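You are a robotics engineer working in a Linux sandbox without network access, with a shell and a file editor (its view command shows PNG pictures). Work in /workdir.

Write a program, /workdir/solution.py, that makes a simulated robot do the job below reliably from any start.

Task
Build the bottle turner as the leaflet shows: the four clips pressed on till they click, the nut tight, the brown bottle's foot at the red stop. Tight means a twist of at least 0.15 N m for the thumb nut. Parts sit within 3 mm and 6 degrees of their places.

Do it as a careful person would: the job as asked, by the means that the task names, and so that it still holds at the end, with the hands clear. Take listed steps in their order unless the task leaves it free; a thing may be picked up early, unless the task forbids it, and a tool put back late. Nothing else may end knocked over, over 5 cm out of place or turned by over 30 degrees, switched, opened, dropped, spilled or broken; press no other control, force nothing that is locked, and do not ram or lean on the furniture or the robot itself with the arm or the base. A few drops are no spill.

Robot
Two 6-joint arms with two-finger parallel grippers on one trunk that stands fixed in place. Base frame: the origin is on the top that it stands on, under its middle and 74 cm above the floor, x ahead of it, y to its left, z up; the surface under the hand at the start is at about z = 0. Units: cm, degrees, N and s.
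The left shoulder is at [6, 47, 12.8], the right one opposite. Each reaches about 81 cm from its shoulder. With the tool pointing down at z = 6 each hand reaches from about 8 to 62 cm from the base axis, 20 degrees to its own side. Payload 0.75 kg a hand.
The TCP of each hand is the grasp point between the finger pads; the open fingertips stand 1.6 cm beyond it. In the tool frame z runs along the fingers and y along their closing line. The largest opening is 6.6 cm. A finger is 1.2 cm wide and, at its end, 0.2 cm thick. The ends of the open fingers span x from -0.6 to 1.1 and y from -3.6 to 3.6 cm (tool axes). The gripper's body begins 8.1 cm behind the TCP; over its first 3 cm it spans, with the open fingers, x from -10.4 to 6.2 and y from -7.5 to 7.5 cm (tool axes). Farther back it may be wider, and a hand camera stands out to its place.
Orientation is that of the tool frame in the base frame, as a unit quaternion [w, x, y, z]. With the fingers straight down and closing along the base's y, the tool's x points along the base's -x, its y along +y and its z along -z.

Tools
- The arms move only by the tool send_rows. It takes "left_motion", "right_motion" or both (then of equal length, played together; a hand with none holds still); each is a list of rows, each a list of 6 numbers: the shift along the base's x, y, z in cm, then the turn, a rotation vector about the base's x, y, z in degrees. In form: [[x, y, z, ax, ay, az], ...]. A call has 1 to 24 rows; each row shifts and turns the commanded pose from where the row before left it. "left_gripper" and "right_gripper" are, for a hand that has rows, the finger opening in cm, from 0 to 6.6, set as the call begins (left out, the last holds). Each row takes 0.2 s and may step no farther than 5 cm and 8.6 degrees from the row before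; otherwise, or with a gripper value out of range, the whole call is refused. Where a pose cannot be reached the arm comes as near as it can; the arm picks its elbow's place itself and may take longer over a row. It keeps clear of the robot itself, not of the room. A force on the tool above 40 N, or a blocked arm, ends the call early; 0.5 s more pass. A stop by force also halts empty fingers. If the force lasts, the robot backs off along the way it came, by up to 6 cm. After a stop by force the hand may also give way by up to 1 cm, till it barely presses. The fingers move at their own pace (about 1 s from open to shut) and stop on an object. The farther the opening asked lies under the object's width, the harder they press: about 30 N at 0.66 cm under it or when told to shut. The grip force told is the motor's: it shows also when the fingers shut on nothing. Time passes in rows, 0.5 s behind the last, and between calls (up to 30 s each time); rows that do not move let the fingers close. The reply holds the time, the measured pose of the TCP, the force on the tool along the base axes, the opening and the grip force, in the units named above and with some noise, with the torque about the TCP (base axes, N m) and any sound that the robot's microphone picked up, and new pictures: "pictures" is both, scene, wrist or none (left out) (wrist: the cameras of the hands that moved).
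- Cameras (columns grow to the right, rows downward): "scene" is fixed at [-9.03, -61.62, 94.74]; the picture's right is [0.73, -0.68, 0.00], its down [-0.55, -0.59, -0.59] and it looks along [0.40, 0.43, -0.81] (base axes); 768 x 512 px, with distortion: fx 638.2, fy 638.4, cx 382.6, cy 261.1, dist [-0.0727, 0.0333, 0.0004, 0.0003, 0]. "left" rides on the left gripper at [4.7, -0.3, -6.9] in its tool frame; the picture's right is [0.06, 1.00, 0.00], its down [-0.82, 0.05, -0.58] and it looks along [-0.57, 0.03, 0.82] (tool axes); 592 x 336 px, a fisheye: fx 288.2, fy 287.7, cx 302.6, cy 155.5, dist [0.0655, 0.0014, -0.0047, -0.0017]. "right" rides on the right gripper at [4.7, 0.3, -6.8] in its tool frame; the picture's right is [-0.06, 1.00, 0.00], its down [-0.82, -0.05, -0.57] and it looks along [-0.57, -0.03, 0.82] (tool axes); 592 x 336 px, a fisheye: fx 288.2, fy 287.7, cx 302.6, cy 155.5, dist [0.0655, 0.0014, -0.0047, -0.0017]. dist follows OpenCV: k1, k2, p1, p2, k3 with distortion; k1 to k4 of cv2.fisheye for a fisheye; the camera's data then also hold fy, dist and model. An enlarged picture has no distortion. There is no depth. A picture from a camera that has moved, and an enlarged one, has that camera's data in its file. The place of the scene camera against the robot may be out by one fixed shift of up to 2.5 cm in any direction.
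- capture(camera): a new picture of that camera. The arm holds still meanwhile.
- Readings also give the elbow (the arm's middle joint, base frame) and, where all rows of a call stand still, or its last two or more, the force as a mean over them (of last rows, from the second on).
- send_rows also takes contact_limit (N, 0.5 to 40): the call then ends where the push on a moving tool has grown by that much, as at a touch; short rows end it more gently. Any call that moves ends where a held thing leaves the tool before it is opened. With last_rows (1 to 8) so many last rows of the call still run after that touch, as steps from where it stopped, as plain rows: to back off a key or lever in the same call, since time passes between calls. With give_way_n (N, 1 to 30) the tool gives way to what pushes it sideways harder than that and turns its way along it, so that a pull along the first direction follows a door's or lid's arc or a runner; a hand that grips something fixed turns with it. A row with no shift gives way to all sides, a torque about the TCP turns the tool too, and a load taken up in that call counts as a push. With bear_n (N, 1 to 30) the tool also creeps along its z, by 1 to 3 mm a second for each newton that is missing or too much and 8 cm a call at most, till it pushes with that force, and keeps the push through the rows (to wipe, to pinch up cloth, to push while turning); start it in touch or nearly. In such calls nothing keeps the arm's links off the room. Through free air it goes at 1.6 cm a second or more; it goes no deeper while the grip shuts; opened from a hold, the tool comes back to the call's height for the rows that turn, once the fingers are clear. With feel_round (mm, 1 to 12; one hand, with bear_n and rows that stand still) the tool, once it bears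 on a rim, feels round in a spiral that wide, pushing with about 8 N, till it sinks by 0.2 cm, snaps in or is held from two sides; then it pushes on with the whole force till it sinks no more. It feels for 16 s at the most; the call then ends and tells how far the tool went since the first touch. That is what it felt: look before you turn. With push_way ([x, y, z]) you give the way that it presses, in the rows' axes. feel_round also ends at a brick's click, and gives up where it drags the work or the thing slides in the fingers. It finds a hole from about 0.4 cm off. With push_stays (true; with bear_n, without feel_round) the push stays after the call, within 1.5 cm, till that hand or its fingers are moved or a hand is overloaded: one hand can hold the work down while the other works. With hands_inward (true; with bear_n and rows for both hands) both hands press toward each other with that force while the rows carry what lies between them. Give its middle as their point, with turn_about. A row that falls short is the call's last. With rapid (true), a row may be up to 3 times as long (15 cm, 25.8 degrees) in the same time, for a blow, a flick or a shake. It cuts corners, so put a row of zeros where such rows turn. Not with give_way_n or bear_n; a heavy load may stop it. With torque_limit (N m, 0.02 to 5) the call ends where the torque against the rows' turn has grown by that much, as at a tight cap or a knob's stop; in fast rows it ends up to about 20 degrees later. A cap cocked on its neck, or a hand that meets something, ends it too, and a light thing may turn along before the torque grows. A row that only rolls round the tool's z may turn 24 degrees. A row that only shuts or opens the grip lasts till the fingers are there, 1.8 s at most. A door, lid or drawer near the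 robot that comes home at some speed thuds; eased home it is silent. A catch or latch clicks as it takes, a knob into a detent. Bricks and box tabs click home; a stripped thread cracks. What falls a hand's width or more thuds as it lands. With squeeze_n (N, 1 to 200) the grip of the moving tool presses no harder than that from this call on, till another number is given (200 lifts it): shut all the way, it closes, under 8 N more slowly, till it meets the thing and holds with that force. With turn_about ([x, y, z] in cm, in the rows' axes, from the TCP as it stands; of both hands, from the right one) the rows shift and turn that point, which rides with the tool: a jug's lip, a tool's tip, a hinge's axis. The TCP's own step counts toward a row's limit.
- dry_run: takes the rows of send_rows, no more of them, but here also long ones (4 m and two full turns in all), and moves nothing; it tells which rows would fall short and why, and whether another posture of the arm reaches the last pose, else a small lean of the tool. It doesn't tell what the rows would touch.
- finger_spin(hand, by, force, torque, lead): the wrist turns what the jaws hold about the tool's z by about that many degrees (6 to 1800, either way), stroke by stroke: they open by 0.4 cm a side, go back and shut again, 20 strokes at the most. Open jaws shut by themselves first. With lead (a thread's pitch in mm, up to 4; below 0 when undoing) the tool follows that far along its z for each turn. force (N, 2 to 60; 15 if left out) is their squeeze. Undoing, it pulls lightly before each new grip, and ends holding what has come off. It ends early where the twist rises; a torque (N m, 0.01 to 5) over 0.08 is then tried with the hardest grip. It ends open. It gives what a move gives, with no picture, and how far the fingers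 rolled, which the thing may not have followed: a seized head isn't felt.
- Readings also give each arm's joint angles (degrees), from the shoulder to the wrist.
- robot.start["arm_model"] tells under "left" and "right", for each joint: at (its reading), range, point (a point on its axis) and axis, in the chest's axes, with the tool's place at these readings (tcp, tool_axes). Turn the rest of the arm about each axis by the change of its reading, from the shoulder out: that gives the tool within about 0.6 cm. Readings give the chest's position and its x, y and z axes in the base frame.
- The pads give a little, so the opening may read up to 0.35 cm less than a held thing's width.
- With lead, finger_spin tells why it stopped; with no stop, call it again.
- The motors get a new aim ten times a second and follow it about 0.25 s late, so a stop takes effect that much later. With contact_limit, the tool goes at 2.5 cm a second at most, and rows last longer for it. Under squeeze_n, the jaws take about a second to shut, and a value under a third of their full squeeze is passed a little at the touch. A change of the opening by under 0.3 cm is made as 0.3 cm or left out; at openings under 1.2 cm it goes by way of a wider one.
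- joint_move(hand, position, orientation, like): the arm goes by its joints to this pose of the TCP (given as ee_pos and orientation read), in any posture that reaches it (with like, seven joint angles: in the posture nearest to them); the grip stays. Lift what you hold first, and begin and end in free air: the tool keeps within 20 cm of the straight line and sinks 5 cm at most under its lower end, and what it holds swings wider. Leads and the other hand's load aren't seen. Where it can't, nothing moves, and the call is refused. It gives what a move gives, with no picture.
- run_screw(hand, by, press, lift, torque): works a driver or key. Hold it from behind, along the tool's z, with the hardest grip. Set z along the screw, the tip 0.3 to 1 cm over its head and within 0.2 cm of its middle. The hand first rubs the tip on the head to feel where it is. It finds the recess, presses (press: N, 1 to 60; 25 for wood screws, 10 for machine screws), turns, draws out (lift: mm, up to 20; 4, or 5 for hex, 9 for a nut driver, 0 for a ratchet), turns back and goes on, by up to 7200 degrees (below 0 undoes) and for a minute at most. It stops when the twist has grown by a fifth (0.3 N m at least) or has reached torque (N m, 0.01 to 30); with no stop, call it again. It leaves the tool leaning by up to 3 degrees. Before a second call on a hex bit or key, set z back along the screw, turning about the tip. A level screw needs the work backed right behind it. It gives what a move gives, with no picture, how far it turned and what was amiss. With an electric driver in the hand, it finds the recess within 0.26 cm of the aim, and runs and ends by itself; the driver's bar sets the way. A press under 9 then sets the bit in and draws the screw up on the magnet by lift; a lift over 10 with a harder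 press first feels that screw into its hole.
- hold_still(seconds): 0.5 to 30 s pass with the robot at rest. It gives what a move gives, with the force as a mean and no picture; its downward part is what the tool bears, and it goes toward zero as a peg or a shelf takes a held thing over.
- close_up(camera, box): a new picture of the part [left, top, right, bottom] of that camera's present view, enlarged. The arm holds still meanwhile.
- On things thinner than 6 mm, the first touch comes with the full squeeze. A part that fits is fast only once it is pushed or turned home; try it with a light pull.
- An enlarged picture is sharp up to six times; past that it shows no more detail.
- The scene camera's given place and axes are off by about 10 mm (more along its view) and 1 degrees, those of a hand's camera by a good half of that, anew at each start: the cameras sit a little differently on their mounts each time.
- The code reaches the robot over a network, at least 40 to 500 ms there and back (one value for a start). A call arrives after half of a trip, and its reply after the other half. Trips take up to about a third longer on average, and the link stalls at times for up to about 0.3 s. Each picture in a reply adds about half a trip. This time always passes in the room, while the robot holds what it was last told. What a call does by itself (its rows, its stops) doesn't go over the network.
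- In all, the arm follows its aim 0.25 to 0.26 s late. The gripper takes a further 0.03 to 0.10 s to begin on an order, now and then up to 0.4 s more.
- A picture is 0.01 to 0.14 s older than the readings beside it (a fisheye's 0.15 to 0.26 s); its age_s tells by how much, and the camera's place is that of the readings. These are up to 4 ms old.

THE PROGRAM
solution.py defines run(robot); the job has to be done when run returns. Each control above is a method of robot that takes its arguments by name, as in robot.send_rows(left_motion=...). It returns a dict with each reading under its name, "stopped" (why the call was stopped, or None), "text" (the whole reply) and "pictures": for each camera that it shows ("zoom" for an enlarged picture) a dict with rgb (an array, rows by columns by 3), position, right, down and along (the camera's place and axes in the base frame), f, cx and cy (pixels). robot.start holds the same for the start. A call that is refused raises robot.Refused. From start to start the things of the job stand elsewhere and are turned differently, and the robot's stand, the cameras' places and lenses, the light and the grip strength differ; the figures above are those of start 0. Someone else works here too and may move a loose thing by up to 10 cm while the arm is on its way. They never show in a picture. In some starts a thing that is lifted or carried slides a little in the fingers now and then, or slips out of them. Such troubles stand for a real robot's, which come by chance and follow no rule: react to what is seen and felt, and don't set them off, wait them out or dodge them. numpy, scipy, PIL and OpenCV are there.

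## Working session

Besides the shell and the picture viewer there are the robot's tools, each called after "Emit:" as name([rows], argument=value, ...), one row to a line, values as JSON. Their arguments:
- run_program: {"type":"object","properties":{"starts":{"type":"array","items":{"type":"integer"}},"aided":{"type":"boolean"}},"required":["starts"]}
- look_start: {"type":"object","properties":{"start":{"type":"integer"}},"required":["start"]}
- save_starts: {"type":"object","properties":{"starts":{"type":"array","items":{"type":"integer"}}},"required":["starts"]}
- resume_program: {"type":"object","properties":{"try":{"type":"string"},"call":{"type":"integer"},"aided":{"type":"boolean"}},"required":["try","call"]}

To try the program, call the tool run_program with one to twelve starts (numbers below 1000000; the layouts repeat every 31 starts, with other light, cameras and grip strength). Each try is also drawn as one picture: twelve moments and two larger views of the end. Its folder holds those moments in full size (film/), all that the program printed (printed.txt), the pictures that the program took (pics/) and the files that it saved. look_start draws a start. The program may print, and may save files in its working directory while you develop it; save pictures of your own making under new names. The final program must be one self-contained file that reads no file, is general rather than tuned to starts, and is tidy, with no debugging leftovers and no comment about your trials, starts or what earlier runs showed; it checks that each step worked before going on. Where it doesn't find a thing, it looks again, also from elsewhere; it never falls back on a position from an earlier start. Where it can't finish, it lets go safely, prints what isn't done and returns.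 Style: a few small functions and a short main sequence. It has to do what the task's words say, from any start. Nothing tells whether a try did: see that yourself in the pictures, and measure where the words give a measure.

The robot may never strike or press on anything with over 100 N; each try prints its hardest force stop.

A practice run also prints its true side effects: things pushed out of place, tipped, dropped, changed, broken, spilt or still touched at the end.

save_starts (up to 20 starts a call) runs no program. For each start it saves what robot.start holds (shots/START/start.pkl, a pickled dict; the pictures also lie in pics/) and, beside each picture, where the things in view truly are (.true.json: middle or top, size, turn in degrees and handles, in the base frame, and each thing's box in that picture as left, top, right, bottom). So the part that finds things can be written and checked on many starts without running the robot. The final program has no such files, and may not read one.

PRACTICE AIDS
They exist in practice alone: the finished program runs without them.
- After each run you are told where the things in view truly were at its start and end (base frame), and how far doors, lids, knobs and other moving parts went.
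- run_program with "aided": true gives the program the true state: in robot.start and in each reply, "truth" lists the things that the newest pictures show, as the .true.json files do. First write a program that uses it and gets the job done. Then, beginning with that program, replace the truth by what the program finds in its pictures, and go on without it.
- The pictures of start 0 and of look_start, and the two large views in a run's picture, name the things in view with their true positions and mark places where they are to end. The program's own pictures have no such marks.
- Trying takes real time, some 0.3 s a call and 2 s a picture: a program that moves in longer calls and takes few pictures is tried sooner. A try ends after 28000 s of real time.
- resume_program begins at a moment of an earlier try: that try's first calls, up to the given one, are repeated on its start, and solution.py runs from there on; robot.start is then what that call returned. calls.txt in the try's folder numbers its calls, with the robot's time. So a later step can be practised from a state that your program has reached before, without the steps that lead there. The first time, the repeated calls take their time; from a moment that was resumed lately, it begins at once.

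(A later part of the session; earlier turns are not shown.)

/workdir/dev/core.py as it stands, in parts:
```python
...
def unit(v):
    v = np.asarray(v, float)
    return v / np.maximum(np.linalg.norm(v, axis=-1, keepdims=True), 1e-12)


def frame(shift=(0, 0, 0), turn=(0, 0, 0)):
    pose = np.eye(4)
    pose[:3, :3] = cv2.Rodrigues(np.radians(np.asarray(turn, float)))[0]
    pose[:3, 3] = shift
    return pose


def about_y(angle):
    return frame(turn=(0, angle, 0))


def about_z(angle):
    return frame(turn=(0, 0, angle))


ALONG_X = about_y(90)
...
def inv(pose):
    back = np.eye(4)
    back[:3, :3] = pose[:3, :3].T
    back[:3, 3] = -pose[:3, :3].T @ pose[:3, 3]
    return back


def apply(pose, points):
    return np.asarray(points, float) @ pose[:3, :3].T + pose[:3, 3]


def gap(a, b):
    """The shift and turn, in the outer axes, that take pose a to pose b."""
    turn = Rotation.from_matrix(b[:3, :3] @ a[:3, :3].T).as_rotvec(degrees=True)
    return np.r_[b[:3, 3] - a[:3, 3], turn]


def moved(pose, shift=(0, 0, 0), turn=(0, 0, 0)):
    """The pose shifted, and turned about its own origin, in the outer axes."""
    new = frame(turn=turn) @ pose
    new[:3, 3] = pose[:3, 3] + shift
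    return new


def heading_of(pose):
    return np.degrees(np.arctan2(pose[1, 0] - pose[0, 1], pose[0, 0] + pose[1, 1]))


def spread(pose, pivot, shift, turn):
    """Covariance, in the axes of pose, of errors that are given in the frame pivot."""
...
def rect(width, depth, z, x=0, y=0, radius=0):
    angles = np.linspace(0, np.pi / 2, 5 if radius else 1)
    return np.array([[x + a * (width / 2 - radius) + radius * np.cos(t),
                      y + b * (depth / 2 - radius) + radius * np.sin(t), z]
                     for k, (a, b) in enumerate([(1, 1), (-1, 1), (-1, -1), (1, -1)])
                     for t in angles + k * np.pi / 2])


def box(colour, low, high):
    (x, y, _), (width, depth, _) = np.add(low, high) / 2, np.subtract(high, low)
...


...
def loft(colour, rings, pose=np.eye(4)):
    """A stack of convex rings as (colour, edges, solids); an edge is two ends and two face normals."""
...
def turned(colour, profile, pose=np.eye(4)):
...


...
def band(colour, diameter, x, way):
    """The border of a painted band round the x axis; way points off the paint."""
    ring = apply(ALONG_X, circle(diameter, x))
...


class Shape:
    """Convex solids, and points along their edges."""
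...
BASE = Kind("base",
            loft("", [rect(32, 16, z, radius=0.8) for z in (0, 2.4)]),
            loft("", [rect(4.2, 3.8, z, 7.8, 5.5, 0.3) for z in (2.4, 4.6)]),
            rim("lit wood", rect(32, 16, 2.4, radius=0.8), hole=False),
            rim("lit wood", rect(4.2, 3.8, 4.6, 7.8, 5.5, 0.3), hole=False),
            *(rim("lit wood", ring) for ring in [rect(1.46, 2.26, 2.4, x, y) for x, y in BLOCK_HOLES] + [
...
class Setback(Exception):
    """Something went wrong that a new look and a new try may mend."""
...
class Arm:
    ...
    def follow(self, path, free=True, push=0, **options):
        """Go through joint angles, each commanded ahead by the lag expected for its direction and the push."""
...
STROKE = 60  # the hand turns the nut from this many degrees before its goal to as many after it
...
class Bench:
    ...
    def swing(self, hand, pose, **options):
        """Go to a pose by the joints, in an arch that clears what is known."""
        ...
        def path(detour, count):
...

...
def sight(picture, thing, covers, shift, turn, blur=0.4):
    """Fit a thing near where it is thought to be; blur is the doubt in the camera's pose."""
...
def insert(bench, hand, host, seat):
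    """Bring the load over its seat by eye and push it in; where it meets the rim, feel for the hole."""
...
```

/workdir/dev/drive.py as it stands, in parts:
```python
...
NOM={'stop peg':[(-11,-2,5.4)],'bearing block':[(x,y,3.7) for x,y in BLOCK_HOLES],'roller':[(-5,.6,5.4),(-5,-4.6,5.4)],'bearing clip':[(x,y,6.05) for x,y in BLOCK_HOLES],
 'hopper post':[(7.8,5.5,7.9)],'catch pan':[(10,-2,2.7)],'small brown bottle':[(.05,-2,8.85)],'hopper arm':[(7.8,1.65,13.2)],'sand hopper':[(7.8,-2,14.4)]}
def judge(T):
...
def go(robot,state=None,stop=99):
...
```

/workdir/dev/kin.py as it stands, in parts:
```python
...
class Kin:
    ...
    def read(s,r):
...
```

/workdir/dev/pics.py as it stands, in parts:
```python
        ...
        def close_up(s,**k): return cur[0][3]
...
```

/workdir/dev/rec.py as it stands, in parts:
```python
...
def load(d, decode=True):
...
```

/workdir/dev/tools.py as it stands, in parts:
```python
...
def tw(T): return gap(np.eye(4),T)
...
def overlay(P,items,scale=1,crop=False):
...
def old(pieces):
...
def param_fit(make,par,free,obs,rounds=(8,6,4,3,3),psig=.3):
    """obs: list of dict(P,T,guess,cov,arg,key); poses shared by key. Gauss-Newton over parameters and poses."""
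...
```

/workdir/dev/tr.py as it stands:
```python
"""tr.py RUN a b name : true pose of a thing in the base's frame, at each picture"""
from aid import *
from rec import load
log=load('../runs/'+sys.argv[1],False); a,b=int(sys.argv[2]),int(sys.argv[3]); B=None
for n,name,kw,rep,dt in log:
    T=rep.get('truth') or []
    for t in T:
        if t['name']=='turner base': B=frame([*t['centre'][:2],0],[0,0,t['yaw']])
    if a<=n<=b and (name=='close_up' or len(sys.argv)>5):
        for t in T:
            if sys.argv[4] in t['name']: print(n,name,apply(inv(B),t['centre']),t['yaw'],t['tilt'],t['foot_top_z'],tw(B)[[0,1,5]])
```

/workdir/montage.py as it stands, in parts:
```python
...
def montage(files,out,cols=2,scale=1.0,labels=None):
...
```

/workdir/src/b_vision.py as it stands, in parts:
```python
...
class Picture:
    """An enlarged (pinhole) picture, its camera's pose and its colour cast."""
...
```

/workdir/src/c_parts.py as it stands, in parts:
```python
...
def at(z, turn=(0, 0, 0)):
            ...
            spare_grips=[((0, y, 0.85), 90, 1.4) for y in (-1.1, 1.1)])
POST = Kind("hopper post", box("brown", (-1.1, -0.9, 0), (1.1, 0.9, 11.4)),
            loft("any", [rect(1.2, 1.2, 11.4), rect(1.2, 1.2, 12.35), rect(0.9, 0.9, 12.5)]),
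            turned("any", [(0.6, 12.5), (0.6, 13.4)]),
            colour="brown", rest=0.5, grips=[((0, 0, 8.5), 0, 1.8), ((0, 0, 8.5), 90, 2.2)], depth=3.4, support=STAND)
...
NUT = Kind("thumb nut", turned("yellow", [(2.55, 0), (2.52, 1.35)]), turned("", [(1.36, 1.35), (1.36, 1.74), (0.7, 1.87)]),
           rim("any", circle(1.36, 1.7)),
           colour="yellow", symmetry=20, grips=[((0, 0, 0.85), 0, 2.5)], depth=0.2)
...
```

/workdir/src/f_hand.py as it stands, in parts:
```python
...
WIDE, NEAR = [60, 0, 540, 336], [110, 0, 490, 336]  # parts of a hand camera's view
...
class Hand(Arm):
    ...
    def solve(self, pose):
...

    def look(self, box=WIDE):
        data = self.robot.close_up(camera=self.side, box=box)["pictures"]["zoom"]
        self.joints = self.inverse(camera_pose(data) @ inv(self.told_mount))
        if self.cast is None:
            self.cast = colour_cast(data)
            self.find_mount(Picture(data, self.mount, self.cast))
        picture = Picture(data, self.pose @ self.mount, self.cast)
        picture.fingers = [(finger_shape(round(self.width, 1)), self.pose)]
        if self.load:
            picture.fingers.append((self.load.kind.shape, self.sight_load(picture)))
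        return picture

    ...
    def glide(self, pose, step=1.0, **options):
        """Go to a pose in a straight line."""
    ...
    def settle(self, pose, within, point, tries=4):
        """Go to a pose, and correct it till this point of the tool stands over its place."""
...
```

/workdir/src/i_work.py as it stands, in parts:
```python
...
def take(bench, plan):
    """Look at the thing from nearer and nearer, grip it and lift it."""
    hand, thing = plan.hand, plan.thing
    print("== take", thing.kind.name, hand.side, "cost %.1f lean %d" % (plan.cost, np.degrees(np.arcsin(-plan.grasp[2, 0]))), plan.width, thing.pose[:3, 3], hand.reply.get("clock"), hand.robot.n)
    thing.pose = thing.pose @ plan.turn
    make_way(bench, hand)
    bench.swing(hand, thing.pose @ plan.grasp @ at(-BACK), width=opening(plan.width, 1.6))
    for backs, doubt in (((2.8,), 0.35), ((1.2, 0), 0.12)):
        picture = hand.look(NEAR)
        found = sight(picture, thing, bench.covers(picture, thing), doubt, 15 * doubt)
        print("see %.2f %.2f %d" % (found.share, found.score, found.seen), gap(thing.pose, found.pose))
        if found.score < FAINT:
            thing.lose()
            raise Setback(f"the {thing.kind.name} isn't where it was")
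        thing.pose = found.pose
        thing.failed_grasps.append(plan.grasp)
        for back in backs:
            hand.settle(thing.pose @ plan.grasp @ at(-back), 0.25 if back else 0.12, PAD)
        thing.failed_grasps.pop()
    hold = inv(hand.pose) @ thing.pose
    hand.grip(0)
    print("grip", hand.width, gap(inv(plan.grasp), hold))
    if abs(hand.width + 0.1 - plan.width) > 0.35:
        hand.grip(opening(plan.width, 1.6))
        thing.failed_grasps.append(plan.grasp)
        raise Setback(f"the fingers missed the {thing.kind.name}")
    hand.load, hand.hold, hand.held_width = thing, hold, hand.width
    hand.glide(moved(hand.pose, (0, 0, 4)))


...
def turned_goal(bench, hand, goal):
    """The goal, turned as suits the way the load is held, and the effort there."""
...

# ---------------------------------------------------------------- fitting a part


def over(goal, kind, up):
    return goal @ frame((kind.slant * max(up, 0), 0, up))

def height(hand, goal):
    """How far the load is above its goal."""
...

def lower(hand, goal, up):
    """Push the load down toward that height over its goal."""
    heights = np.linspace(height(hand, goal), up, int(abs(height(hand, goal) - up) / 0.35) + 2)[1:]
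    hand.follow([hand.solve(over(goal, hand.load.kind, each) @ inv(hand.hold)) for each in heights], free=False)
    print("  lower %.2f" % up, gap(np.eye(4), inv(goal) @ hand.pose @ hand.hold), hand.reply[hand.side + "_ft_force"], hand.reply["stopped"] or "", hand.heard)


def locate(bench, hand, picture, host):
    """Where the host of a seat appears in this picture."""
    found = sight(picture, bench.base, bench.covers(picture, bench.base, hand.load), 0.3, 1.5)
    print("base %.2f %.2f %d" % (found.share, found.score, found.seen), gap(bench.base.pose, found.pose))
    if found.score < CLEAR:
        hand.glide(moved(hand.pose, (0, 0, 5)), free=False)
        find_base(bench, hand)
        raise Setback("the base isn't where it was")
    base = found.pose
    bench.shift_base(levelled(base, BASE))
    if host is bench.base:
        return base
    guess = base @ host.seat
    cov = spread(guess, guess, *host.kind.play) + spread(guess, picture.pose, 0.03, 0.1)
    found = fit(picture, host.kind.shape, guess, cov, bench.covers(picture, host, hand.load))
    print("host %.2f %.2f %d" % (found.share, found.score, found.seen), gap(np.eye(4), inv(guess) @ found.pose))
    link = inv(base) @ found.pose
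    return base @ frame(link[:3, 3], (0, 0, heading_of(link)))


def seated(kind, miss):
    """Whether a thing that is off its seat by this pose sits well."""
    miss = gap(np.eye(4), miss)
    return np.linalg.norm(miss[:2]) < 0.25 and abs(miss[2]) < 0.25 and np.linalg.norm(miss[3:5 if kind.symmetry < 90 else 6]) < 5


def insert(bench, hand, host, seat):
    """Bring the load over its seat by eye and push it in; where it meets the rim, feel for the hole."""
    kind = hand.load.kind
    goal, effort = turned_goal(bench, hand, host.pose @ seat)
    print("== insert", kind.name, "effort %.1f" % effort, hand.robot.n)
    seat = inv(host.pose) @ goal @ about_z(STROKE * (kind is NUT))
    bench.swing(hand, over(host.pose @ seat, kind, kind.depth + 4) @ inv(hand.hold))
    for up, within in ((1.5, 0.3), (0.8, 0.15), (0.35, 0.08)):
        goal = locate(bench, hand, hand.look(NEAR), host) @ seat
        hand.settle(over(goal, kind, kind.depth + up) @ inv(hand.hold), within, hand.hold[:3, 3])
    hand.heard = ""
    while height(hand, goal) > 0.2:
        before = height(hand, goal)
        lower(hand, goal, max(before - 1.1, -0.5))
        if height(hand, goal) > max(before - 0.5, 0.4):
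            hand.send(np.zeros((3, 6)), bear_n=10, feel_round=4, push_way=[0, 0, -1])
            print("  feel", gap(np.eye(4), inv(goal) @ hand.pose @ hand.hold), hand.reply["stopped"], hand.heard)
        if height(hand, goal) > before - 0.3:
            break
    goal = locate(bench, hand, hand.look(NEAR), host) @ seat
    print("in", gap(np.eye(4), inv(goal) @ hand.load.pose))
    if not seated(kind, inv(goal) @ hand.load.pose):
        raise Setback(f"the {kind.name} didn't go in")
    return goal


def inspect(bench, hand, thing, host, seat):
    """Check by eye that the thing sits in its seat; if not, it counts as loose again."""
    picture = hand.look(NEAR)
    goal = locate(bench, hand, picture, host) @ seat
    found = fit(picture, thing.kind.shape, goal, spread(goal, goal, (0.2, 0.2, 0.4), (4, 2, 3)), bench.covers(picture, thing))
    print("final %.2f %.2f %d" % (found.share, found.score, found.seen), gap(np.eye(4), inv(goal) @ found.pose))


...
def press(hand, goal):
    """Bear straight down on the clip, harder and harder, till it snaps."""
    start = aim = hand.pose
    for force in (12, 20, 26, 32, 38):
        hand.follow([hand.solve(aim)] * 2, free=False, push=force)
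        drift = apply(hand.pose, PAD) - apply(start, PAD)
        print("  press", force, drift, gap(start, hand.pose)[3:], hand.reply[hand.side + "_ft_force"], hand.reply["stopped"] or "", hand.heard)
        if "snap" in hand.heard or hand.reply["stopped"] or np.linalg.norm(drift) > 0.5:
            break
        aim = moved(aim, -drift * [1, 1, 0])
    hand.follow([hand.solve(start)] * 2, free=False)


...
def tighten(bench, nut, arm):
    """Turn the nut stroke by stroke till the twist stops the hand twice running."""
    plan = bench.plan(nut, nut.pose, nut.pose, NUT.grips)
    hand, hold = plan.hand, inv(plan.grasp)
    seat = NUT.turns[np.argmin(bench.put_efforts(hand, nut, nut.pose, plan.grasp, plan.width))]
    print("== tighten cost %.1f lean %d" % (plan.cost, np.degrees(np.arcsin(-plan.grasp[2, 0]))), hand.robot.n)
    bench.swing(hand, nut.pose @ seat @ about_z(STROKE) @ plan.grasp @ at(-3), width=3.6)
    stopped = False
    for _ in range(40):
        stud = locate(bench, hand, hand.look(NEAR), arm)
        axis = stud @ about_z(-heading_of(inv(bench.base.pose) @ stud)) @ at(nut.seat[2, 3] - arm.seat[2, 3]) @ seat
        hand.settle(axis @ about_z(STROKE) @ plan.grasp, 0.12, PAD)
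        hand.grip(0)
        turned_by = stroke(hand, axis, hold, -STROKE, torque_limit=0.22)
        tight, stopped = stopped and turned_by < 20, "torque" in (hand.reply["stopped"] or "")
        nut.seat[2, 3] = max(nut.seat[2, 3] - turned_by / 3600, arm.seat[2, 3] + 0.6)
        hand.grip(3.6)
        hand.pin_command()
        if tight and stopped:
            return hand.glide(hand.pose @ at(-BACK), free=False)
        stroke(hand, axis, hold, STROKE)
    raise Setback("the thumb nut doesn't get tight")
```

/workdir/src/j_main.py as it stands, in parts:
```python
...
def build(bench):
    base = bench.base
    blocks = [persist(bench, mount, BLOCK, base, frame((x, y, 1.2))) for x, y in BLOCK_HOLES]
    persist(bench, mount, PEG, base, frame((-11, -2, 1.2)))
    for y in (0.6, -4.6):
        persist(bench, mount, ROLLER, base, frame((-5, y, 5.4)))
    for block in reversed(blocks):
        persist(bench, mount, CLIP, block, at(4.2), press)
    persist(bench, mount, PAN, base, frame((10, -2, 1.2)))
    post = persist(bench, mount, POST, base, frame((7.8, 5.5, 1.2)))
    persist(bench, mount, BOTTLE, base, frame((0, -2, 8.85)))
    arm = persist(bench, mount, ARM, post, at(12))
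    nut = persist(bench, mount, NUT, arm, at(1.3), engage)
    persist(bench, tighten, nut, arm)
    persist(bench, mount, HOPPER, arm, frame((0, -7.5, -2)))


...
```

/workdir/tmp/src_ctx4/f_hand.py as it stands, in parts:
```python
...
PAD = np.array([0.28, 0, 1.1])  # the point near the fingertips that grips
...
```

```bash
cd /workdir/dev; cat > q1.py <<'E'
from tools import *
import pickle
def make(p,a):
    return Shape(.15,box("brown", (-p['a']/2, -p['b']/2, 0), (p['a']/2, p['b']/2, p['h'])),
            loft("any", [rect(p['t'], p['t'], p['h']), rect(p['t'], p['t'], p['h2']), rect(p['t2'], p['t2'], p['h3'])]),
            turned("any", [(0.6, p['h3']), (0.6, p['h4']), (p['d'], 13.4)]))
par=dict(a=2.2,b=1.8,h=11.6,t=1.2,h2=12.55,h3=12.7,t2=.9,h4=13.3,d=.4)
log={e[0]:e for e in load('../runs/027_start3',False)}; F={}
with open('../runs/027_start3/fits.pkl','rb') as f:
    while True:
        try: n,name,cam,pose,score,cast=pickle.load(f)
        except Exception: break
        F.setdefault(n,{}); old=F[n].get(name)
        if old is None or score>old[2]+.07: F[n][name]=(cam,pose,score,cast)
obs=[]
for n in F:
    if n>=379 and 'hopper post' in F[n] and 'base' in F[n]:
        cam,B,_,cast=F[n]['base']; d=dict(log[n][3]['pictures']['zoom']); d['rgb']=cv2.imdecode(d['rgb'],1); P=Picture(d,cam,cast)
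        m=tw(inv(B@frame((7.8,5.5,1.2)))@F[n]['hopper post'][1])
        if m[2]<.6:
            G=F[n]['hopper post'][1].copy(); G=moved(G,(0,0,-m[2])); print(n,m)
            obs.append(dict(P=P,T=G,guess=G,cov=spread(G,G,(.04,.04,.01),1),key=n,covers=[(BASE.shape,B)]))
param_fit(make,par,['a','b','h','t','h2','h3','t2','h4','d'],obs)
montage([overlay(o['P'],[(make(par,0),o['T'],o['covers'])],3,600) for o in obs[:2]],'../tmp/m.png',2,1,['a','b'])
E
python3 q1.py
```

```text
379 [   0.04   -0.02    0.29    1.18   -1.   -179.9 ]
median res 0.17 {'a': '2.242+-0.041', 'b': '1.828+-0.017', 'h': '11.622+-0.032', 't': '1.225+-0.015', 'h2': '12.581+-0.024', 'h3': '12.737+-0.022', 't2': '0.922+-0.018', 'h4': '13.279+-0.114', 'd': '0.512+-0.049'}
```

```bash
cd /workdir; cat dev/rec.py dev/replay.py; grep -h "press\|^in \|snap" runs/027_start3/out.txt | sed -n 8,40p | cut -c1-200; python3 - <<'E'
import sys; sys.path.insert(0,'/workdir/dev')
from rec import load
import glob
for r in sorted(glob.glob('runs/0*')):
    try: log=load(r,False)
    except Exception as e: continue
    f=[(max([e[3].get(s+'_finger_force',0) for e in log])) for s in('left','right')]
    if max(f)>10: print(r,f)
log=load('runs/027_start3',False); print([e for e in log if e[1]=='close_up'][0][3].keys())
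E
```

```text
import pickle, time, numpy as np
class Rec:
    """Records every call and reply into log.pkl."""
    def __init__(s, robot):
        s.r=robot; s.start=robot.start; s.Refused=robot.Refused; s.n=0; s.f=open('log.pkl','wb'); s.dump('start',{},robot.start,0)
    def dump(s,name,kw,rep,dt):
        import cv2
        rep=dict(rep); pics={}
        for c,p in (rep.get('pictures') or {}).items():
            q=dict(p); q['rgb']=cv2.imencode('.png',np.ascontiguousarray(p['rgb']),[cv2.IMWRITE_PNG_COMPRESSION,1])[1]; pics[c]=q
        rep['pictures']=pics
        pickle.dump((s.n,name,kw,rep,dt),s.f); s.f.flush()
    def __getattr__(s,name):
        def call(**kw):
            t=time.time(); rep=getattr(s.r,name)(**kw); s.n+=1; s.dump(name,kw,rep,time.time()-t); return rep
        return call
def load(d, decode=True):
    import cv2
    out=[]
    with open(d+'/log.pkl','rb') as f:
        while True:
            try: e=pickle.load(f)
            except Exception: break
            if decode:
                for p in e[3]['pictures'].values(): p['rgb']=cv2.imdecode(p['rgb'],1)
            out.append(e)
    return out
"""Replay a recorded run offline: feeds the logged replies to a program."""
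import sys; sys.path[:0]=['/workdir/dev','/workdir']
from rec import load
class Stop(Exception): pass
class Replay:
    class Refused(Exception): pass
    def __init__(s,d,upto=10**9): s.log=load(d); s.start=s.log[0][3]; s.n=0; s.upto=upto
    def __getattr__(s,name):
        def call(**kw):
            s.n+=1
            if s.n>=len(s.log) or s.n>s.upto: raise Stop
            assert s.log[s.n][1]==name,(s.n,name,s.log[s.n][1]); return s.log[s.n][3]
        return call
in [ 0.02  0.07  0.03  0.37 -0.51 -0.34]
  press 12 [-0.01 -0.04  0.01] [-0.28 -0.02  0.01] [1.9, -1.7, 12.4]  
  press 20 [ 0.    0.01 -0.02] [-0.05 -0.13  0.01] [0.2, -3.1, 23.6]  
  press 26 [-0.01  0.03 -0.03] [-0.19  0.05  0.01] [2.6, -5.0, 26.8]  
  press 32 [-0.05  0.06 -0.09] [ 0.04 -0.06 -0.15] [-0.7, -1.0, 28.5]  
  press 38 [-0.04  0.08 -0.18] [ 0.04 -0.06  0.  ] [4.0, -6.0, 35.5]  heard: snap
in [ 0.01  0.06  0.01  0.27 -0.67 -0.06]
  press 12 [ 0.02 -0.07 -0.04] [-0.15 -0.17 -0.12] [5.7, -6.7, 13.2]  
  press 20 [-0.12  0.19  0.02] [ 0.01 -0.19 -0.13] [8.5, -10.7, 14.3]  
  press 26 [-0.09  0.05 -0.05] [-0.06 -0.09  0.2 ] [-7.3, 4.9, 25.4]  
  press 32 [-0.06  0.05 -0.13] [0.22 0.29 0.19] [-7.5, 3.3, 29.6]  
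  press 38 [-0.06  0.06 -0.23] [ 0.4   0.42 -0.14] [-4.8, 2.9, 32.6]  heard: snap
in [ 0.01  0.07  0.08  0.16  0.01 -0.52]
  press 12 [ 0.02 -0.12 -0.05] [-0.22  0.01 -0.19] [4.0, -11.2, 13.4]  
  press 20 [ 0.01  0.12 -0.03] [-0.4  -0.14 -0.13] [5.4, -11.6, 13.2]  
  press 26 [-0.05 -0.07 -0.14] [-0.31 -0.07 -0.12] [-4.2, 11.0, 22.7]  heard: snap
in [ 0.1   0.02  0.02  0.24 -1.   -0.12]
  press 12 [0.06 0.11 0.01] [ 0.03 -0.13  0.02] [6.4, -10.8, 12.7]  
  press 20 [-0.02  0.17 -0.02] [ 0.38  0.16 -0.01] [-1.3, 4.1, 19.2]  
  press 26 [-0.01  0.14 -0.02] [ 0.69 -0.05 -0.15] [-4.8, 9.1, 23.4]  
  press 32 [-0.02  0.15 -0.08] [ 0.77 -0.14 -0.22] [-2.2, 6.1, 27.8]  
  press 38 [ 0.    0.21 -0.22] [ 1.17 -0.1  -0.22] [-3.4, 6.9, 31.3]  heard: snap
in [ 0.02  0.02 -0.06 -0.3  -0.09 -0.18]
in [-0.04  0.02  0.29  0.64  0.75  0.09]
in [-0.05  0.02  0.28  0.03  0.33 -0.14]
in [-0.06 -0.03  0.31 -1.15  1.35  0.17]
in [-0.06 -0.02  0.29 -0.27  1.39  0.18]
in [-0.04  0.02  0.27  0.16  0.72  0.08]
in [-0.04 -0.02  0.25  0.19  0.83  0.13]
in [-0.04  0.02  0.27  0.02  1.12  0.02]
runs/009_start0 [23.3, 23.1]
runs/013_start0 [30.8, 0.2]
runs/014_start22 [31.9, 0.2]
runs/014_start5 [34.0, 0.2]
runs/016_start1 [33.6, 33.9]
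runs/016_start13 [33.7, 33.6]
runs/019_start11 [0.2, 33.4]
runs/019_start25 [0.3, 33.8]
runs/020_start11 [0.2, 33.6]
runs/021_start11 [0.2, 33.3]
runs/022_start11 [0.2, 33.5]
runs/023_start11 [26.4, 0.1]
runs/024_start11 [26.6, 0.2]
runs/026_start4 [25.9, 0.1]
runs/027_start12 [33.6, 33.7]
runs/027_start3 [33.8, 34.3]
dict_keys(['stopped', 'text', '0.85 times; it has an f, cx and cy of its own', 'truth', 'pictures'])
```

```bash
cd /workdir; cp -r src tmp/src_ctx5; python3 - <<'E'
import re
def sub(f,a,b,n=1):
    s=open('src/'+f).read(); assert s.count(a)>=1,(f,a); open('src/'+f,'w').write(s.replace(a,b) if n==0 else s.replace(a,b,n))
sub('c_parts.py','''(1.1, 0.9, 11.4)),
            loft("any", [rect(1.2, 1.2, 11.4), rect(1.2, 1.2, 12.35), rect(0.9, 0.9, 12.5)]),
            turned("any", [(0.6, 12.5), (0.6, 13.4)]),''','''(1.1, 0.9, 11.6)),
            loft("any", [rect(1.2, 1.2, 11.6), rect(1.2, 1.2, 12.55), rect(0.9, 0.9, 12.7)]),
            turned("any", [(0.6, 12.7), (0.6, 13.28), (0.48, 13.4)]),''')
sub('j_main.py','post, at(12))','post, at(12.2))')
sub('f_hand.py','''    def look(self, box=WIDE):
        data = self.robot.close_up(camera=self.side, box=box)["pictures"]["zoom"]''','''    def look(self, pose=None):
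        """A wide picture, or a narrower one if this pose lies well within it."""
        near = pose is not None and unit((inv(self.pose @ self.mount) @ pose)[:3, 3])[2] > 0.88
        data = self.robot.close_up(camera=self.side, box=NEAR if near else WIDE)["pictures"]["zoom"]''')
s=open('src/i_work.py').read()
s=s.replace('''        picture = hand.look(NEAR)
        found = sight(picture, thing,''','''        picture = hand.look(thing.pose)
        found = sight(picture, thing,''')
s=s.replace('''    hand.look(NEAR)
    hand.settle(moved(goal, (0, 0, 0.8)) @ inv(hand.hold), 0.3, PAD)
    lower(hand, goal, -0.4)
''','''    hand.look(goal)
    hand.settle(moved(goal, (0, 0, 0.8)) @ inv(hand.hold), 0.3, PAD)
    sink(hand, goal, 4)
''')
a=s.index('def lower('); b=s.index('def locate(')
s=s[:a]+'''def sink(hand, goal, force):
    """Lower the load toward the goal in small steps; where it is held up, bear on it with at most that force."""
    kind, push = hand.load.kind, 0
    while push <= force and height(hand, goal) > -0.5:
        before = height(hand, goal)
        step = 0.7 if 1 < before < kind.depth - 0.6 else 0.35
        hand.follow([hand.solve(over(goal, kind, before - step) @ inv(hand.hold))], free=False, push=push)
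        print("  sink", push, gap(np.eye(4), inv(goal) @ hand.pose @ hand.hold), hand.reply[hand.side + "_ft_force"], hand.reply["stopped"] or "", hand.heard)
        push = 0 if height(hand, goal) < before - 0.15 else push + 4


'''+s[b:]
a=s.index('def insert('); b=s.index('def inspect(')
s=s[:a]+'''def insert(bench, hand, host, seat):
    """Bring the load down into its seat by eye; where it meets the rim, lift it and try a little to one side."""
    kind = hand.load.kind
    goal, effort = turned_goal(bench, hand, host.pose @ seat)
    print("== insert", kind.name, "effort %.1f" % effort, hand.robot.n)
    seat = inv(host.pose) @ goal @ about_z(STROKE * (kind is NUT))
    bench.swing(hand, over(host.pose @ seat, kind, kind.depth + 4) @ inv(hand.hold))
    for aside in ASIDES:
        for up in (1.9, 1.1, 0.45):
            goal = locate(bench, hand, hand.look(host.pose @ seat), host) @ seat
            aim = moved(goal, apply(about_z(heading_of(hand.pose @ about_y(180))), aside))
            hand.glide(over(aim, kind, kind.depth + up) @ inv(hand.hold))
            print("  hover", gap(np.eye(4), inv(goal) @ hand.pose @ hand.hold))
        hand.heard = ""
        sink(hand, aim, 8)
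        if 0.2 < height(hand, goal) < kind.depth - 0.4:
            sink(hand, goal, 20)
        goal = locate(bench, hand, hand.look(goal), host) @ seat
        print("in", gap(np.eye(4), inv(goal) @ hand.load.pose))
        if seated(kind, inv(goal) @ hand.load.pose):
            return goal
        hand.glide(moved(hand.pose, (0, 0, kind.depth + 2.8 - height(hand, goal))), free=False)
    raise Setback(f"the {kind.name} didn't go in")


'''+s[b:]
s=s.replace('''    picture = hand.look(NEAR)
    goal = locate(''','''    picture = hand.look(thing.pose)
    goal = locate(''')
s=s.replace('hand.look(NEAR), arm)','hand.look(nut.pose), arm)')
s=s.replace('''# ---------------------------------------------------------------- fitting a part

''','''# ---------------------------------------------------------------- fitting a part


ASIDES = 0.12 * np.array([(0, 0, 0), (0, 0, 0), (1, 0, 0), (-1, 0, 0), (0, 1, 0), (0, -1, 0), (2, 0, 0), (-2, 0, 0)])
''')
s=s.replace('abs(miss[2]) < 0.25','abs(miss[2]) < 0.3').replace('(12, 20, 26, 32, 38)','(12, 20, 26, 32, 38, 44)')
open('src/i_work.py','w').write(s)
E
grep -n "NEAR" src/*.py; python3 build.py; sed -i 's/(7.8,1.65,13.2)/(7.8,1.65,13.4)/; s/(7.8,-2,14.4)/(7.8,-2,14.6)/' dev/drive.py
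cat > solution.py <<'E'
import sys; sys.path.insert(0,'/workdir/dev')
from drive import go
def run(robot): go(robot,'027_start3/state_354.pkl')
E
```

```text
src/b_vision.py:32:    values = cv2.remap(image, flat, None, cv2.INTER_LINEAR, borderMode=cv2.BORDER_REPLICATE)
src/f_hand.py:6:WIDE, NEAR = [60, 0, 540, 336], [110, 0, 490, 336]  # parts of a hand camera's view
src/f_hand.py:63:        data = self.robot.close_up(camera=self.side, box=NEAR if near else WIDE)["pictures"]["zoom"]
```

Emit:
resume_program(try="027_start3", call=354, aided=true)

```text
start 3: the program ran to its end; ended at 743 s after 81 calls; force stops 6, the hardest at 40 N; side effects: turner bottle is still touched; picture: runs/028_start3/film.png
truly, at the start (base frame, cm): turner base middle [31.5, 2.6, 2.3], turned -102.0 degrees; bearing block middle [30.1, 50.1, 2.5], turned -117.0 degrees; bearing block middle [29.2, 42.6, 2.5], turned -73.0 degrees; bearing block middle [30.5, 24.2, 2.5], turned -90.0 degrees; bearing block middle [29.0, 28.6, 2.5], turned -86.0 degrees; roller middle [41.5, 41.3, 2.3], turned -113.0 degrees; roller middle [47.4, 38.8, 2.3], turned -113.0 degrees; small brown bottle middle [44.1, -35.2, 3.7], turned -82.0 degrees; stop peg middle [34.6, -24.4, 4.7], turned 83.0 degrees; hopper post middle [33.7, -31.0, 7.2], turned -97.0 degrees; hopper arm middle [21.3, -36.8, 0.6], turned -167.0 degrees; sand hopper middle [32.7, -38.7, 3.7], turned 83.0 degrees; catch pan middle [23.7, -22.0, 1.5], turned -84.0 degrees; bearing clip middle [14.7, 33.6, 0.7], turned -108.0 degrees; bearing clip middle [29.3, 32.9, 0.7], turned -118.0 degrees; bearing clip middle [24.2, 37.7, 0.7], turned -93.0 degrees
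truly, at the end (base frame, cm): turner base middle [31.5, 2.6, 2.3], turned -102.0 degrees; bearing block middle [29.8, 16.7, 3.7], turned -102.0 degrees; bearing block middle [34.9, 15.6, 3.7], turned -102.0 degrees; bearing block middle [26.3, 0.3, 3.7], turned -102.0 degrees; bearing block middle [31.4, -0.8, 3.7], turned -102.0 degrees; roller middle [33.1, 7.2, 5.4], turned 78.0 degrees; roller middle [28.1, 8.4, 5.4], turned 78.0 degrees; small brown bottle middle [22.7, -40.3, 28.3], turned -160.0 degrees; stop peg middle [31.9, 13.8, 5.4], turned 156.0 degrees; hopper post middle [35.2, -6.2, 7.9], turned -102.0 degrees; hopper arm middle [21.3, -36.8, 0.6], turned -167.0 degrees; sand hopper middle [32.7, -38.7, 3.7], turned 83.0 degrees; catch pan middle [27.4, -6.7, 2.7], turned -102.0 degrees; bearing clip middle [31.4, -0.8, 6.0], turned 78.0 degrees; bearing clip middle [34.9, 15.6, 6.0], turned -102.0 degrees; bearing clip middle [26.3, 0.3, 6.0], turned -102.0 degrees
```

```bash
cd /workdir; cut -c1-200 runs/028_start3/out.txt | head -150
```

```text
== SAVED 354 14 mount 586.8 586.8
== take hopper post right cost 0.1 lean 0 1.8 [ 33.54 -31.27   0.5 ] 586.8 354
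see 0.69 0.68 276 [-0.22  0.16 -0.    0.12  0.32 -0.28]
  settle 1 [-0.14 -0.04 -0.01]
see 0.73 0.70 377 [ 0.05 -0.01  0.01  0.1  -0.07 -0.01]
  settle 1 [-0.11 -0.02 -0.07]
  settle 1 [-0.08 -0.03 -0.02]
grip 1.71 [ 0.08  0.12  0.02 -0.33  0.27 -0.19]
== insert hopper post effort 0.0 363
held 0.67 0.47 597 [-0.03 -0.12 -0.07  0.33 -0.26  0.14] 
base 1.00 0.98 634 [-0.05  0.11  0.    0.11  0.35  0.17]
  hover [-0.09 -0.06  5.11 -0.09  0.07 -0.21]
held 0.66 0.48 597 [ 0.   -0.   -0.    0.01  0.01  0.09] 
base 0.92 0.87 798 [-0.01 -0.03 -0.01  0.13  0.39  0.12]
  hover [ 0.04 -0.12  4.54 -0.14  0.08 -0.2 ]
held 0.65 0.47 598 [ 0.    0.    0.   -0.01  0.02 -0.01] 
base 0.98 0.96 629 [-0.04 -0.   -0.06  0.08  0.36  0.17]
  hover [0.01 0.05 3.71 0.34 0.06 0.39]
  sink 0 [ 0.1  -0.05  3.44 -0.06 -0.09 -0.04] [11.4, 14.4, 3.2]  
  sink 0 [ 0.04 -0.05  3.34 -0.22 -0.11 -0.02] [10.1, 12.4, 2.7]  
  sink 4 [ 0.01 -0.07  2.75 -0.22 -0.11 -0.1 ] [1.5, 2.7, 4.8]  
  sink 0 [-0.01 -0.05  2.08 -0.07  0.06 -0.13] [1.2, 2.7, 3.9]  
  sink 0 [ 0.   -0.08  1.34 -0.2  -0.12 -0.1 ] [3.8, 4.0, 4.3]  
  sink 0 [-0.02 -0.04  0.74 -0.17 -0.28 -0.1 ] [1.6, 2.7, 4.4]  
  sink 0 [ 0.03 -0.06  0.68 -0.17 -0.28 -0.1 ] [-2.2, -3.4, 2.9]  
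  sink 4 [-0.01 -0.07  0.19 -0.14  0.12 -0.15] [2.7, 2.3, 4.0]  
  sink 0 [ 0.03 -0.06  0.15 -0.17 -0.28 -0.11] [8.8, 10.0, 8.5]  
  sink 4 [ 0.03 -0.07  0.14 -0.24 -0.38 -0.1 ] [-0.4, -0.2, 10.5]  
  sink 8 [ 0.05 -0.09  0.15 -0.4  -0.4  -0.1 ] [-3.5, -4.5, 9.4]  
held 0.59 0.39 605 [ 0.03 -0.    0.    0.04  0.18  0.13] 
base 0.83 0.85 806 [ 0.1   0.05  0.    0.25  0.06 -0.34]
in [-0.06  0.02  0.09 -0.2   0.05  0.06]
base 0.96 0.96 822 [-0.05 -0.02  0.07  0.14  0.2  -0.01]
final 0.87 0.76 279 [ 0.08 -0.02  0.03 -0.13 -0.27  0.19]
== SAVED 386 15 mount 586.8 628.7
== take bottle right cost 0.3 lean 12 5.8 [ 43.93 -35.22   3.7 ] 628.7 386
see 0.65 0.60 1112 [-0.05 -0.   -0.08  0.99  0.12  0.07]
  settle 1 [0.11 0.03 0.15]
see 0.59 0.58 1249 [-0.01 -0.06  0.04 -0.14 -0.05 -0.08]
  settle 1 [-0.   -0.02  0.07]
  settle 1 [-0.   -0.09  0.07]
grip 5.67 [ 0.07 -0.   -0.1  -0.19  0.25 -0.39]
== insert bottle effort 0.1 395
held 0.54 0.55 1257 [-0.03 -0.01 -0.    0.25 -0.36  0.25] 
base 0.00 0.00 0 [0. 0. 0. 0. 0. 0.]
held 0.56 0.56 1156 [-0.   -0.01  0.01  0.05  0.   -0.02] 
find base (np.float64(0.5354444862714599), array([  25.54,   -4.1 ,   -0.02,   -0.07,    0.87, -163.43]))
Setback: the base isn't where it was.
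== insert bottle effort inf 400
held 0.51 0.51 1157 [-0.15 -0.    0.13  0.04 -0.59  0.05] 
base 0.00 0.00 0 [0. 0. 0. 0. 0. 0.]
held 0.55 0.53 1156 [-0.    0.02  0.   -0.13  0.08 -0.12] 
find base (np.float64(0.5589132952487603), array([ -8.03,  42.49,   0.56,   0.66,  -0.43, -28.87]))
Setback: the base isn't where it was.
== insert bottle effort inf 407
held 0.53 0.53 1156 [ 0.    0.01  0.   -0.12  0.03 -0.1 ] 
base 0.00 0.00 0 [0. 0. 0. 0. 0. 0.]
held 0.12 0.39 1181 [ 0.08 -0.   -0.03  0.01 -2.12 -0.43] [ -0.42  -0.72   1.12 -29.22  14.04  -1.69]
find base None
Setback: the hand was held up on its way.
== insert bottle effort inf 416
Setback: the hand was held up on its way.
== insert bottle effort inf 419
Setback: the hand was held up on its way.
== insert bottle effort inf 422
Setback: the hand was held up on its way.
== insert bottle effort inf 425
Setback: the hand was held up on its way.
== insert bottle effort inf 428
Setback: the hand was held up on its way.
Not done: the hand was held up on its way.
JUDGE(mm) 15 bloc -0,0,0 y0 t0; bloc -0,0,0 y0 t0; bloc -1,-0,0 y0 t0; bloc -1,0,0 y0 t0; roll 2,0,0 y0 t56; roll 0,1,0 y0 t11; bott 437,23,195 y32 t46 !!; peg -0,1,0 t0; post 0,-1,0 y0 t0; arm 329,-3
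real 114 s
```

View /workdir/runs/028_start3/film.png

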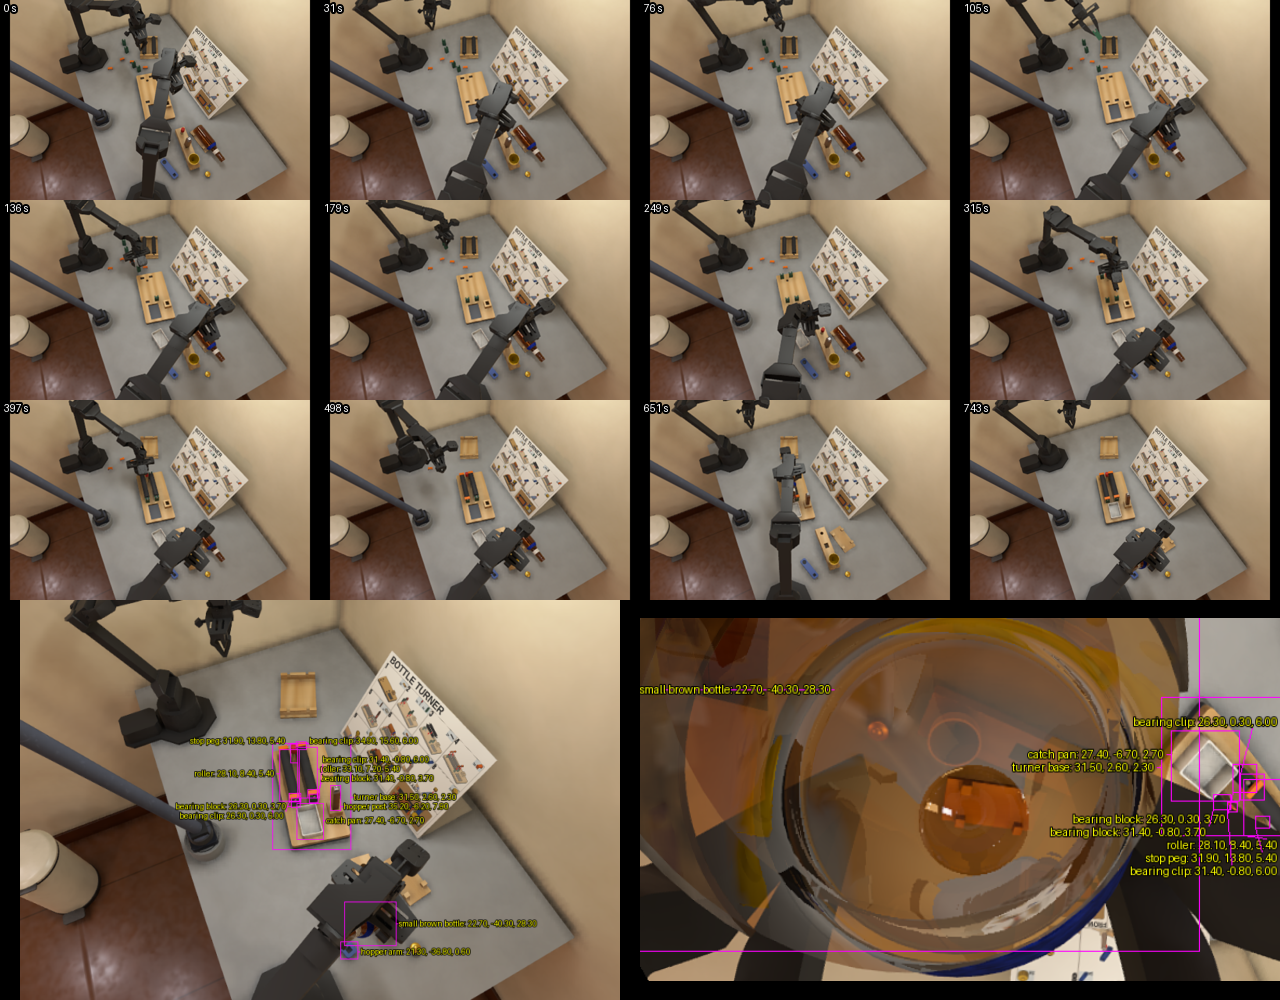

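```bash
cd /workdir/dev; python3 ov.py 028_start3 387 390 396 399; python3 tr.py 028_start3 386 400 bottle
```

```text
386 close_up [34.35 20.18  3.7 ] -82.0 0 [0.8, 6.7] [  31.5    2.6 -102. ]
389 close_up [34.35 20.18  3.7 ] -82.0 0 [0.8, 6.7] [  31.5    2.6 -102. ]
391 close_up [34.35 20.18  3.7 ] -82.0 0 [0.8, 6.7] [  31.5    2.6 -102. ]
397 close_up [ 1.57 -2.12 16.6 ] -103.0 1 [13.6, 19.6] [  31.5    2.6 -102. ]
400 close_up [ 7.19 -4.5  25.1 ] -114.0 3 [21.7, 28.5] [  31.5    2.6 -102. ]
```

View /workdir/tmp/m.png

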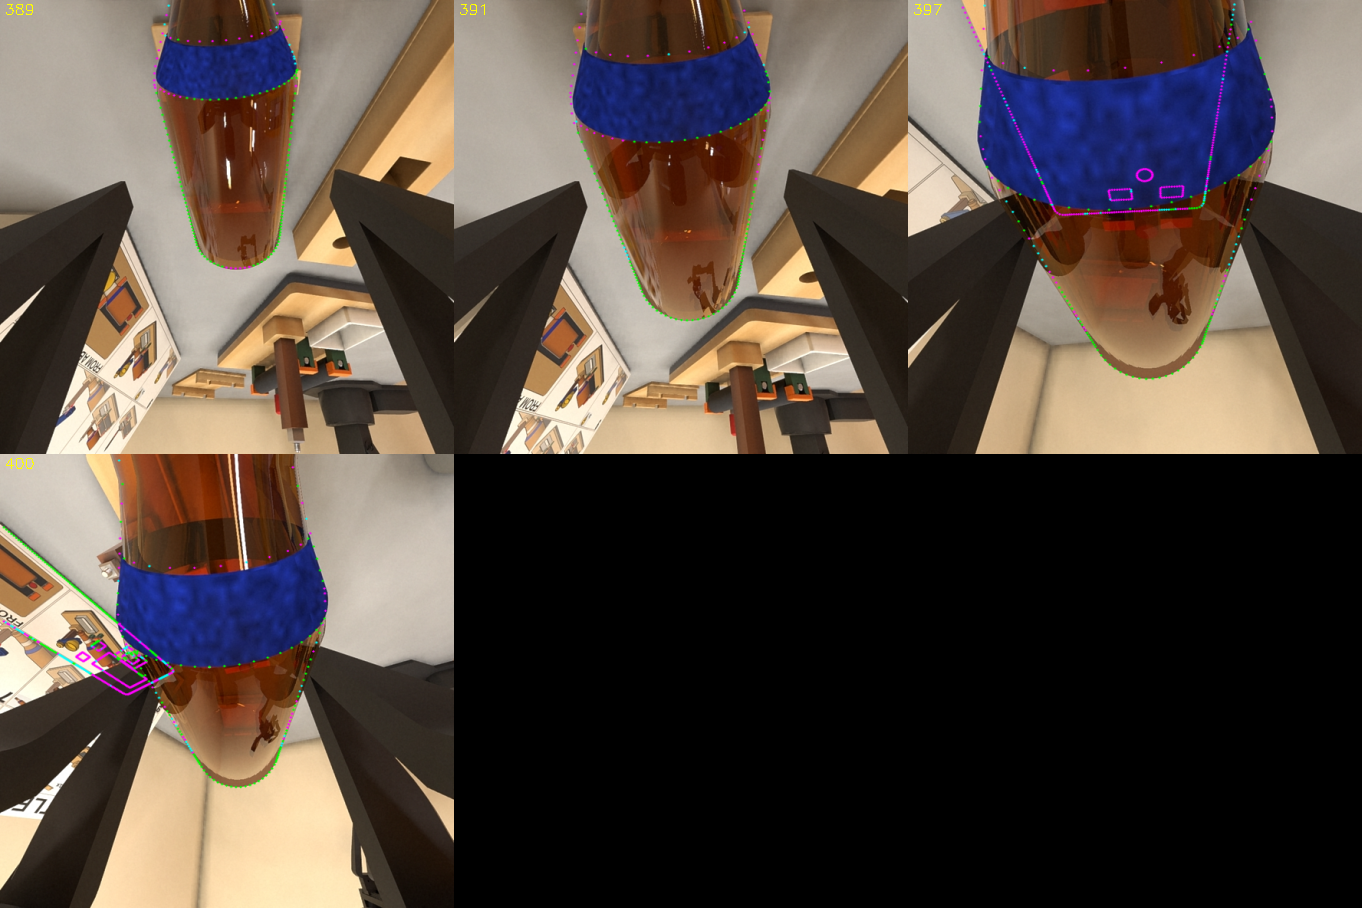

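```bash
cd /workdir/dev; cat >> tools.py <<'E'
import pickle
def fitted(run):
    """{call: (Picture, {kind name: (pose, score)})} from a run's fits.pkl"""
    log={e[0]:e for e in load('../runs/'+run,False) if e[1]=='close_up'}; F={}
    with open('../runs/%s/fits.pkl'%run,'rb') as f:
        while True:
            try: n,name,cam,pose,score,cast=pickle.load(f)
            except Exception: break
            F.setdefault(n,{}); old=F[n].get(name)
            if old is None or score>old[2]+.07: F[n][name]=(cam,pose,score,cast)
    def get(n):
        cam,_,_,cast=next(iter(F[n].values())); d=dict(log[n][3]['pictures']['zoom']); d['rgb']=cv2.imdecode(d['rgb'],1)
        return Picture(d,cam,cast),{k:v[1:3] for k,v in F[n].items()}
    return F,get
E
cat > q1.py <<'E'
from tools import *
def make(p,a):
    return Shape(.3,turned("glass", [(p['d0'], -10), (5.8, p['x1']), (5.8, p['x2']), (p['d3'], 1.4), (p['d4'], p['x4']), (p['d5'], 8.6), (2.6, 10)], ALONG_X),
              band("blue", p['bd1'], p['b1'], -1), band("blue", p['bd2'], p['b2'], 1))
par=dict(d0=4.8,x1=-9.4,x2=.9,d3=5.5,d4=3.1,x4=3.7,d5=2.5,bd1=5.8,b1=1.1,bd2=4.3,b2=2.6)
F,get=fitted('028_start3'); obs=[]
for n in (389,391,397,400):
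    P,f=get(n); G=f['bottle'][0]
    obs.append(dict(P=P,T=G,guess=G,cov=spread(G,G,(.05,.1,.1),1),key=n))
param_fit(make,par,['d0','x1','x2','d3','d4','bd1','b1','bd2','b2'],obs,rounds=(12,10,8,6,4,3,3))
montage([overlay(o['P'],[(make(par,0),o['T'])],1) for o in obs[:3]],'../tmp/m.png',3,.9,['a','b','c'])
E
python3 q1.py; grep -h "^base\|== insert" ../runs/027_start3/out.txt | cut -c1-30 | awk '/insert/{printf "\n%s %s: ",$3,$4;next}{printf "%s/%s ",$3,$4}' | head -20; python3 tr.py 023_start11 0 99 "turner base" all | awk '{print $NF,$(NF-1),$(NF-2),$(NF-3)}' | uniq
```

```text
median res 0.21 {'d0': '4.800+-0.300', 'x1': '-9.353+-0.068', 'x2': '0.633+-0.044', 'd3': '5.455+-0.014', 'd4': '2.699+-0.025', 'bd1': '5.550+-0.017', 'b1': '1.194+-0.015', 'bd2': '4.049+-0.040', 'b2': '2.540+-0.015'}
1.0/ 1.0/ 0.99/ 1.0/ 1.0/ 1.0/ 
bearing block: 0.99/1277 0.99/1150 0.99/1047 0.99/841 0.99/1242 
bearing block: 0.99/982 1.00/695 1.00/608 1.00/564 1.00/1048 
bearing block: 0.98/684 0.98/613 0.98/587 0.99/650 0.99/657 
bearing block: 0.91/792 0.87/730 0.86/755 0.85/688 0.95/767 
stop peg: 1.00/467 1.00/525 1.00/522 1.00/469 1.00/469 
roller effort: 0.98/760 0.98/886 0.98/903 0.94/820 0.98/1186 
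roller effort: 1.00/569 1.00/556 1.00/534 0.99/668 1.00/877 
clip effort: 0.99/1048 0.98/1015 0.99/960 0.98/810 0.97/1371 
clip effort: 0.96/1290 0.95/1224 0.96/1220 0.95/1202 0.97/1234 
clip effort: 0.99/1050 1.00/829 1.00/755 1.00/678 0.99/1212 
clip effort: 0.98/865 0.99/784 0.99/722 0.99/573 0.99/1010 
catch pan: 0.98/666 0.99/678 0.99/506 1.00/293 0.99/1064 
hopper post: 0.98/630 0.87/839 0.86/827 0.87/706 
hopper post: 0.98/636 0.96/642 0.93/668 0.84/820 
hopper post: 0.98/722 0.86/817 0.93/599 0.77/738 
hopper post: 
hopper post: 0.97/730 0.93/651 0.79/829 0.76/715 
hopper post: 0.97/669 0.80/818 0.88/608 0.76/691 
hopper post: 0.97/758 0.79/856 0.87/604 0.78/611 
] -86. -8.8 32.4
] -80. -7.6 39.
] -80. -7.2 40.9
```

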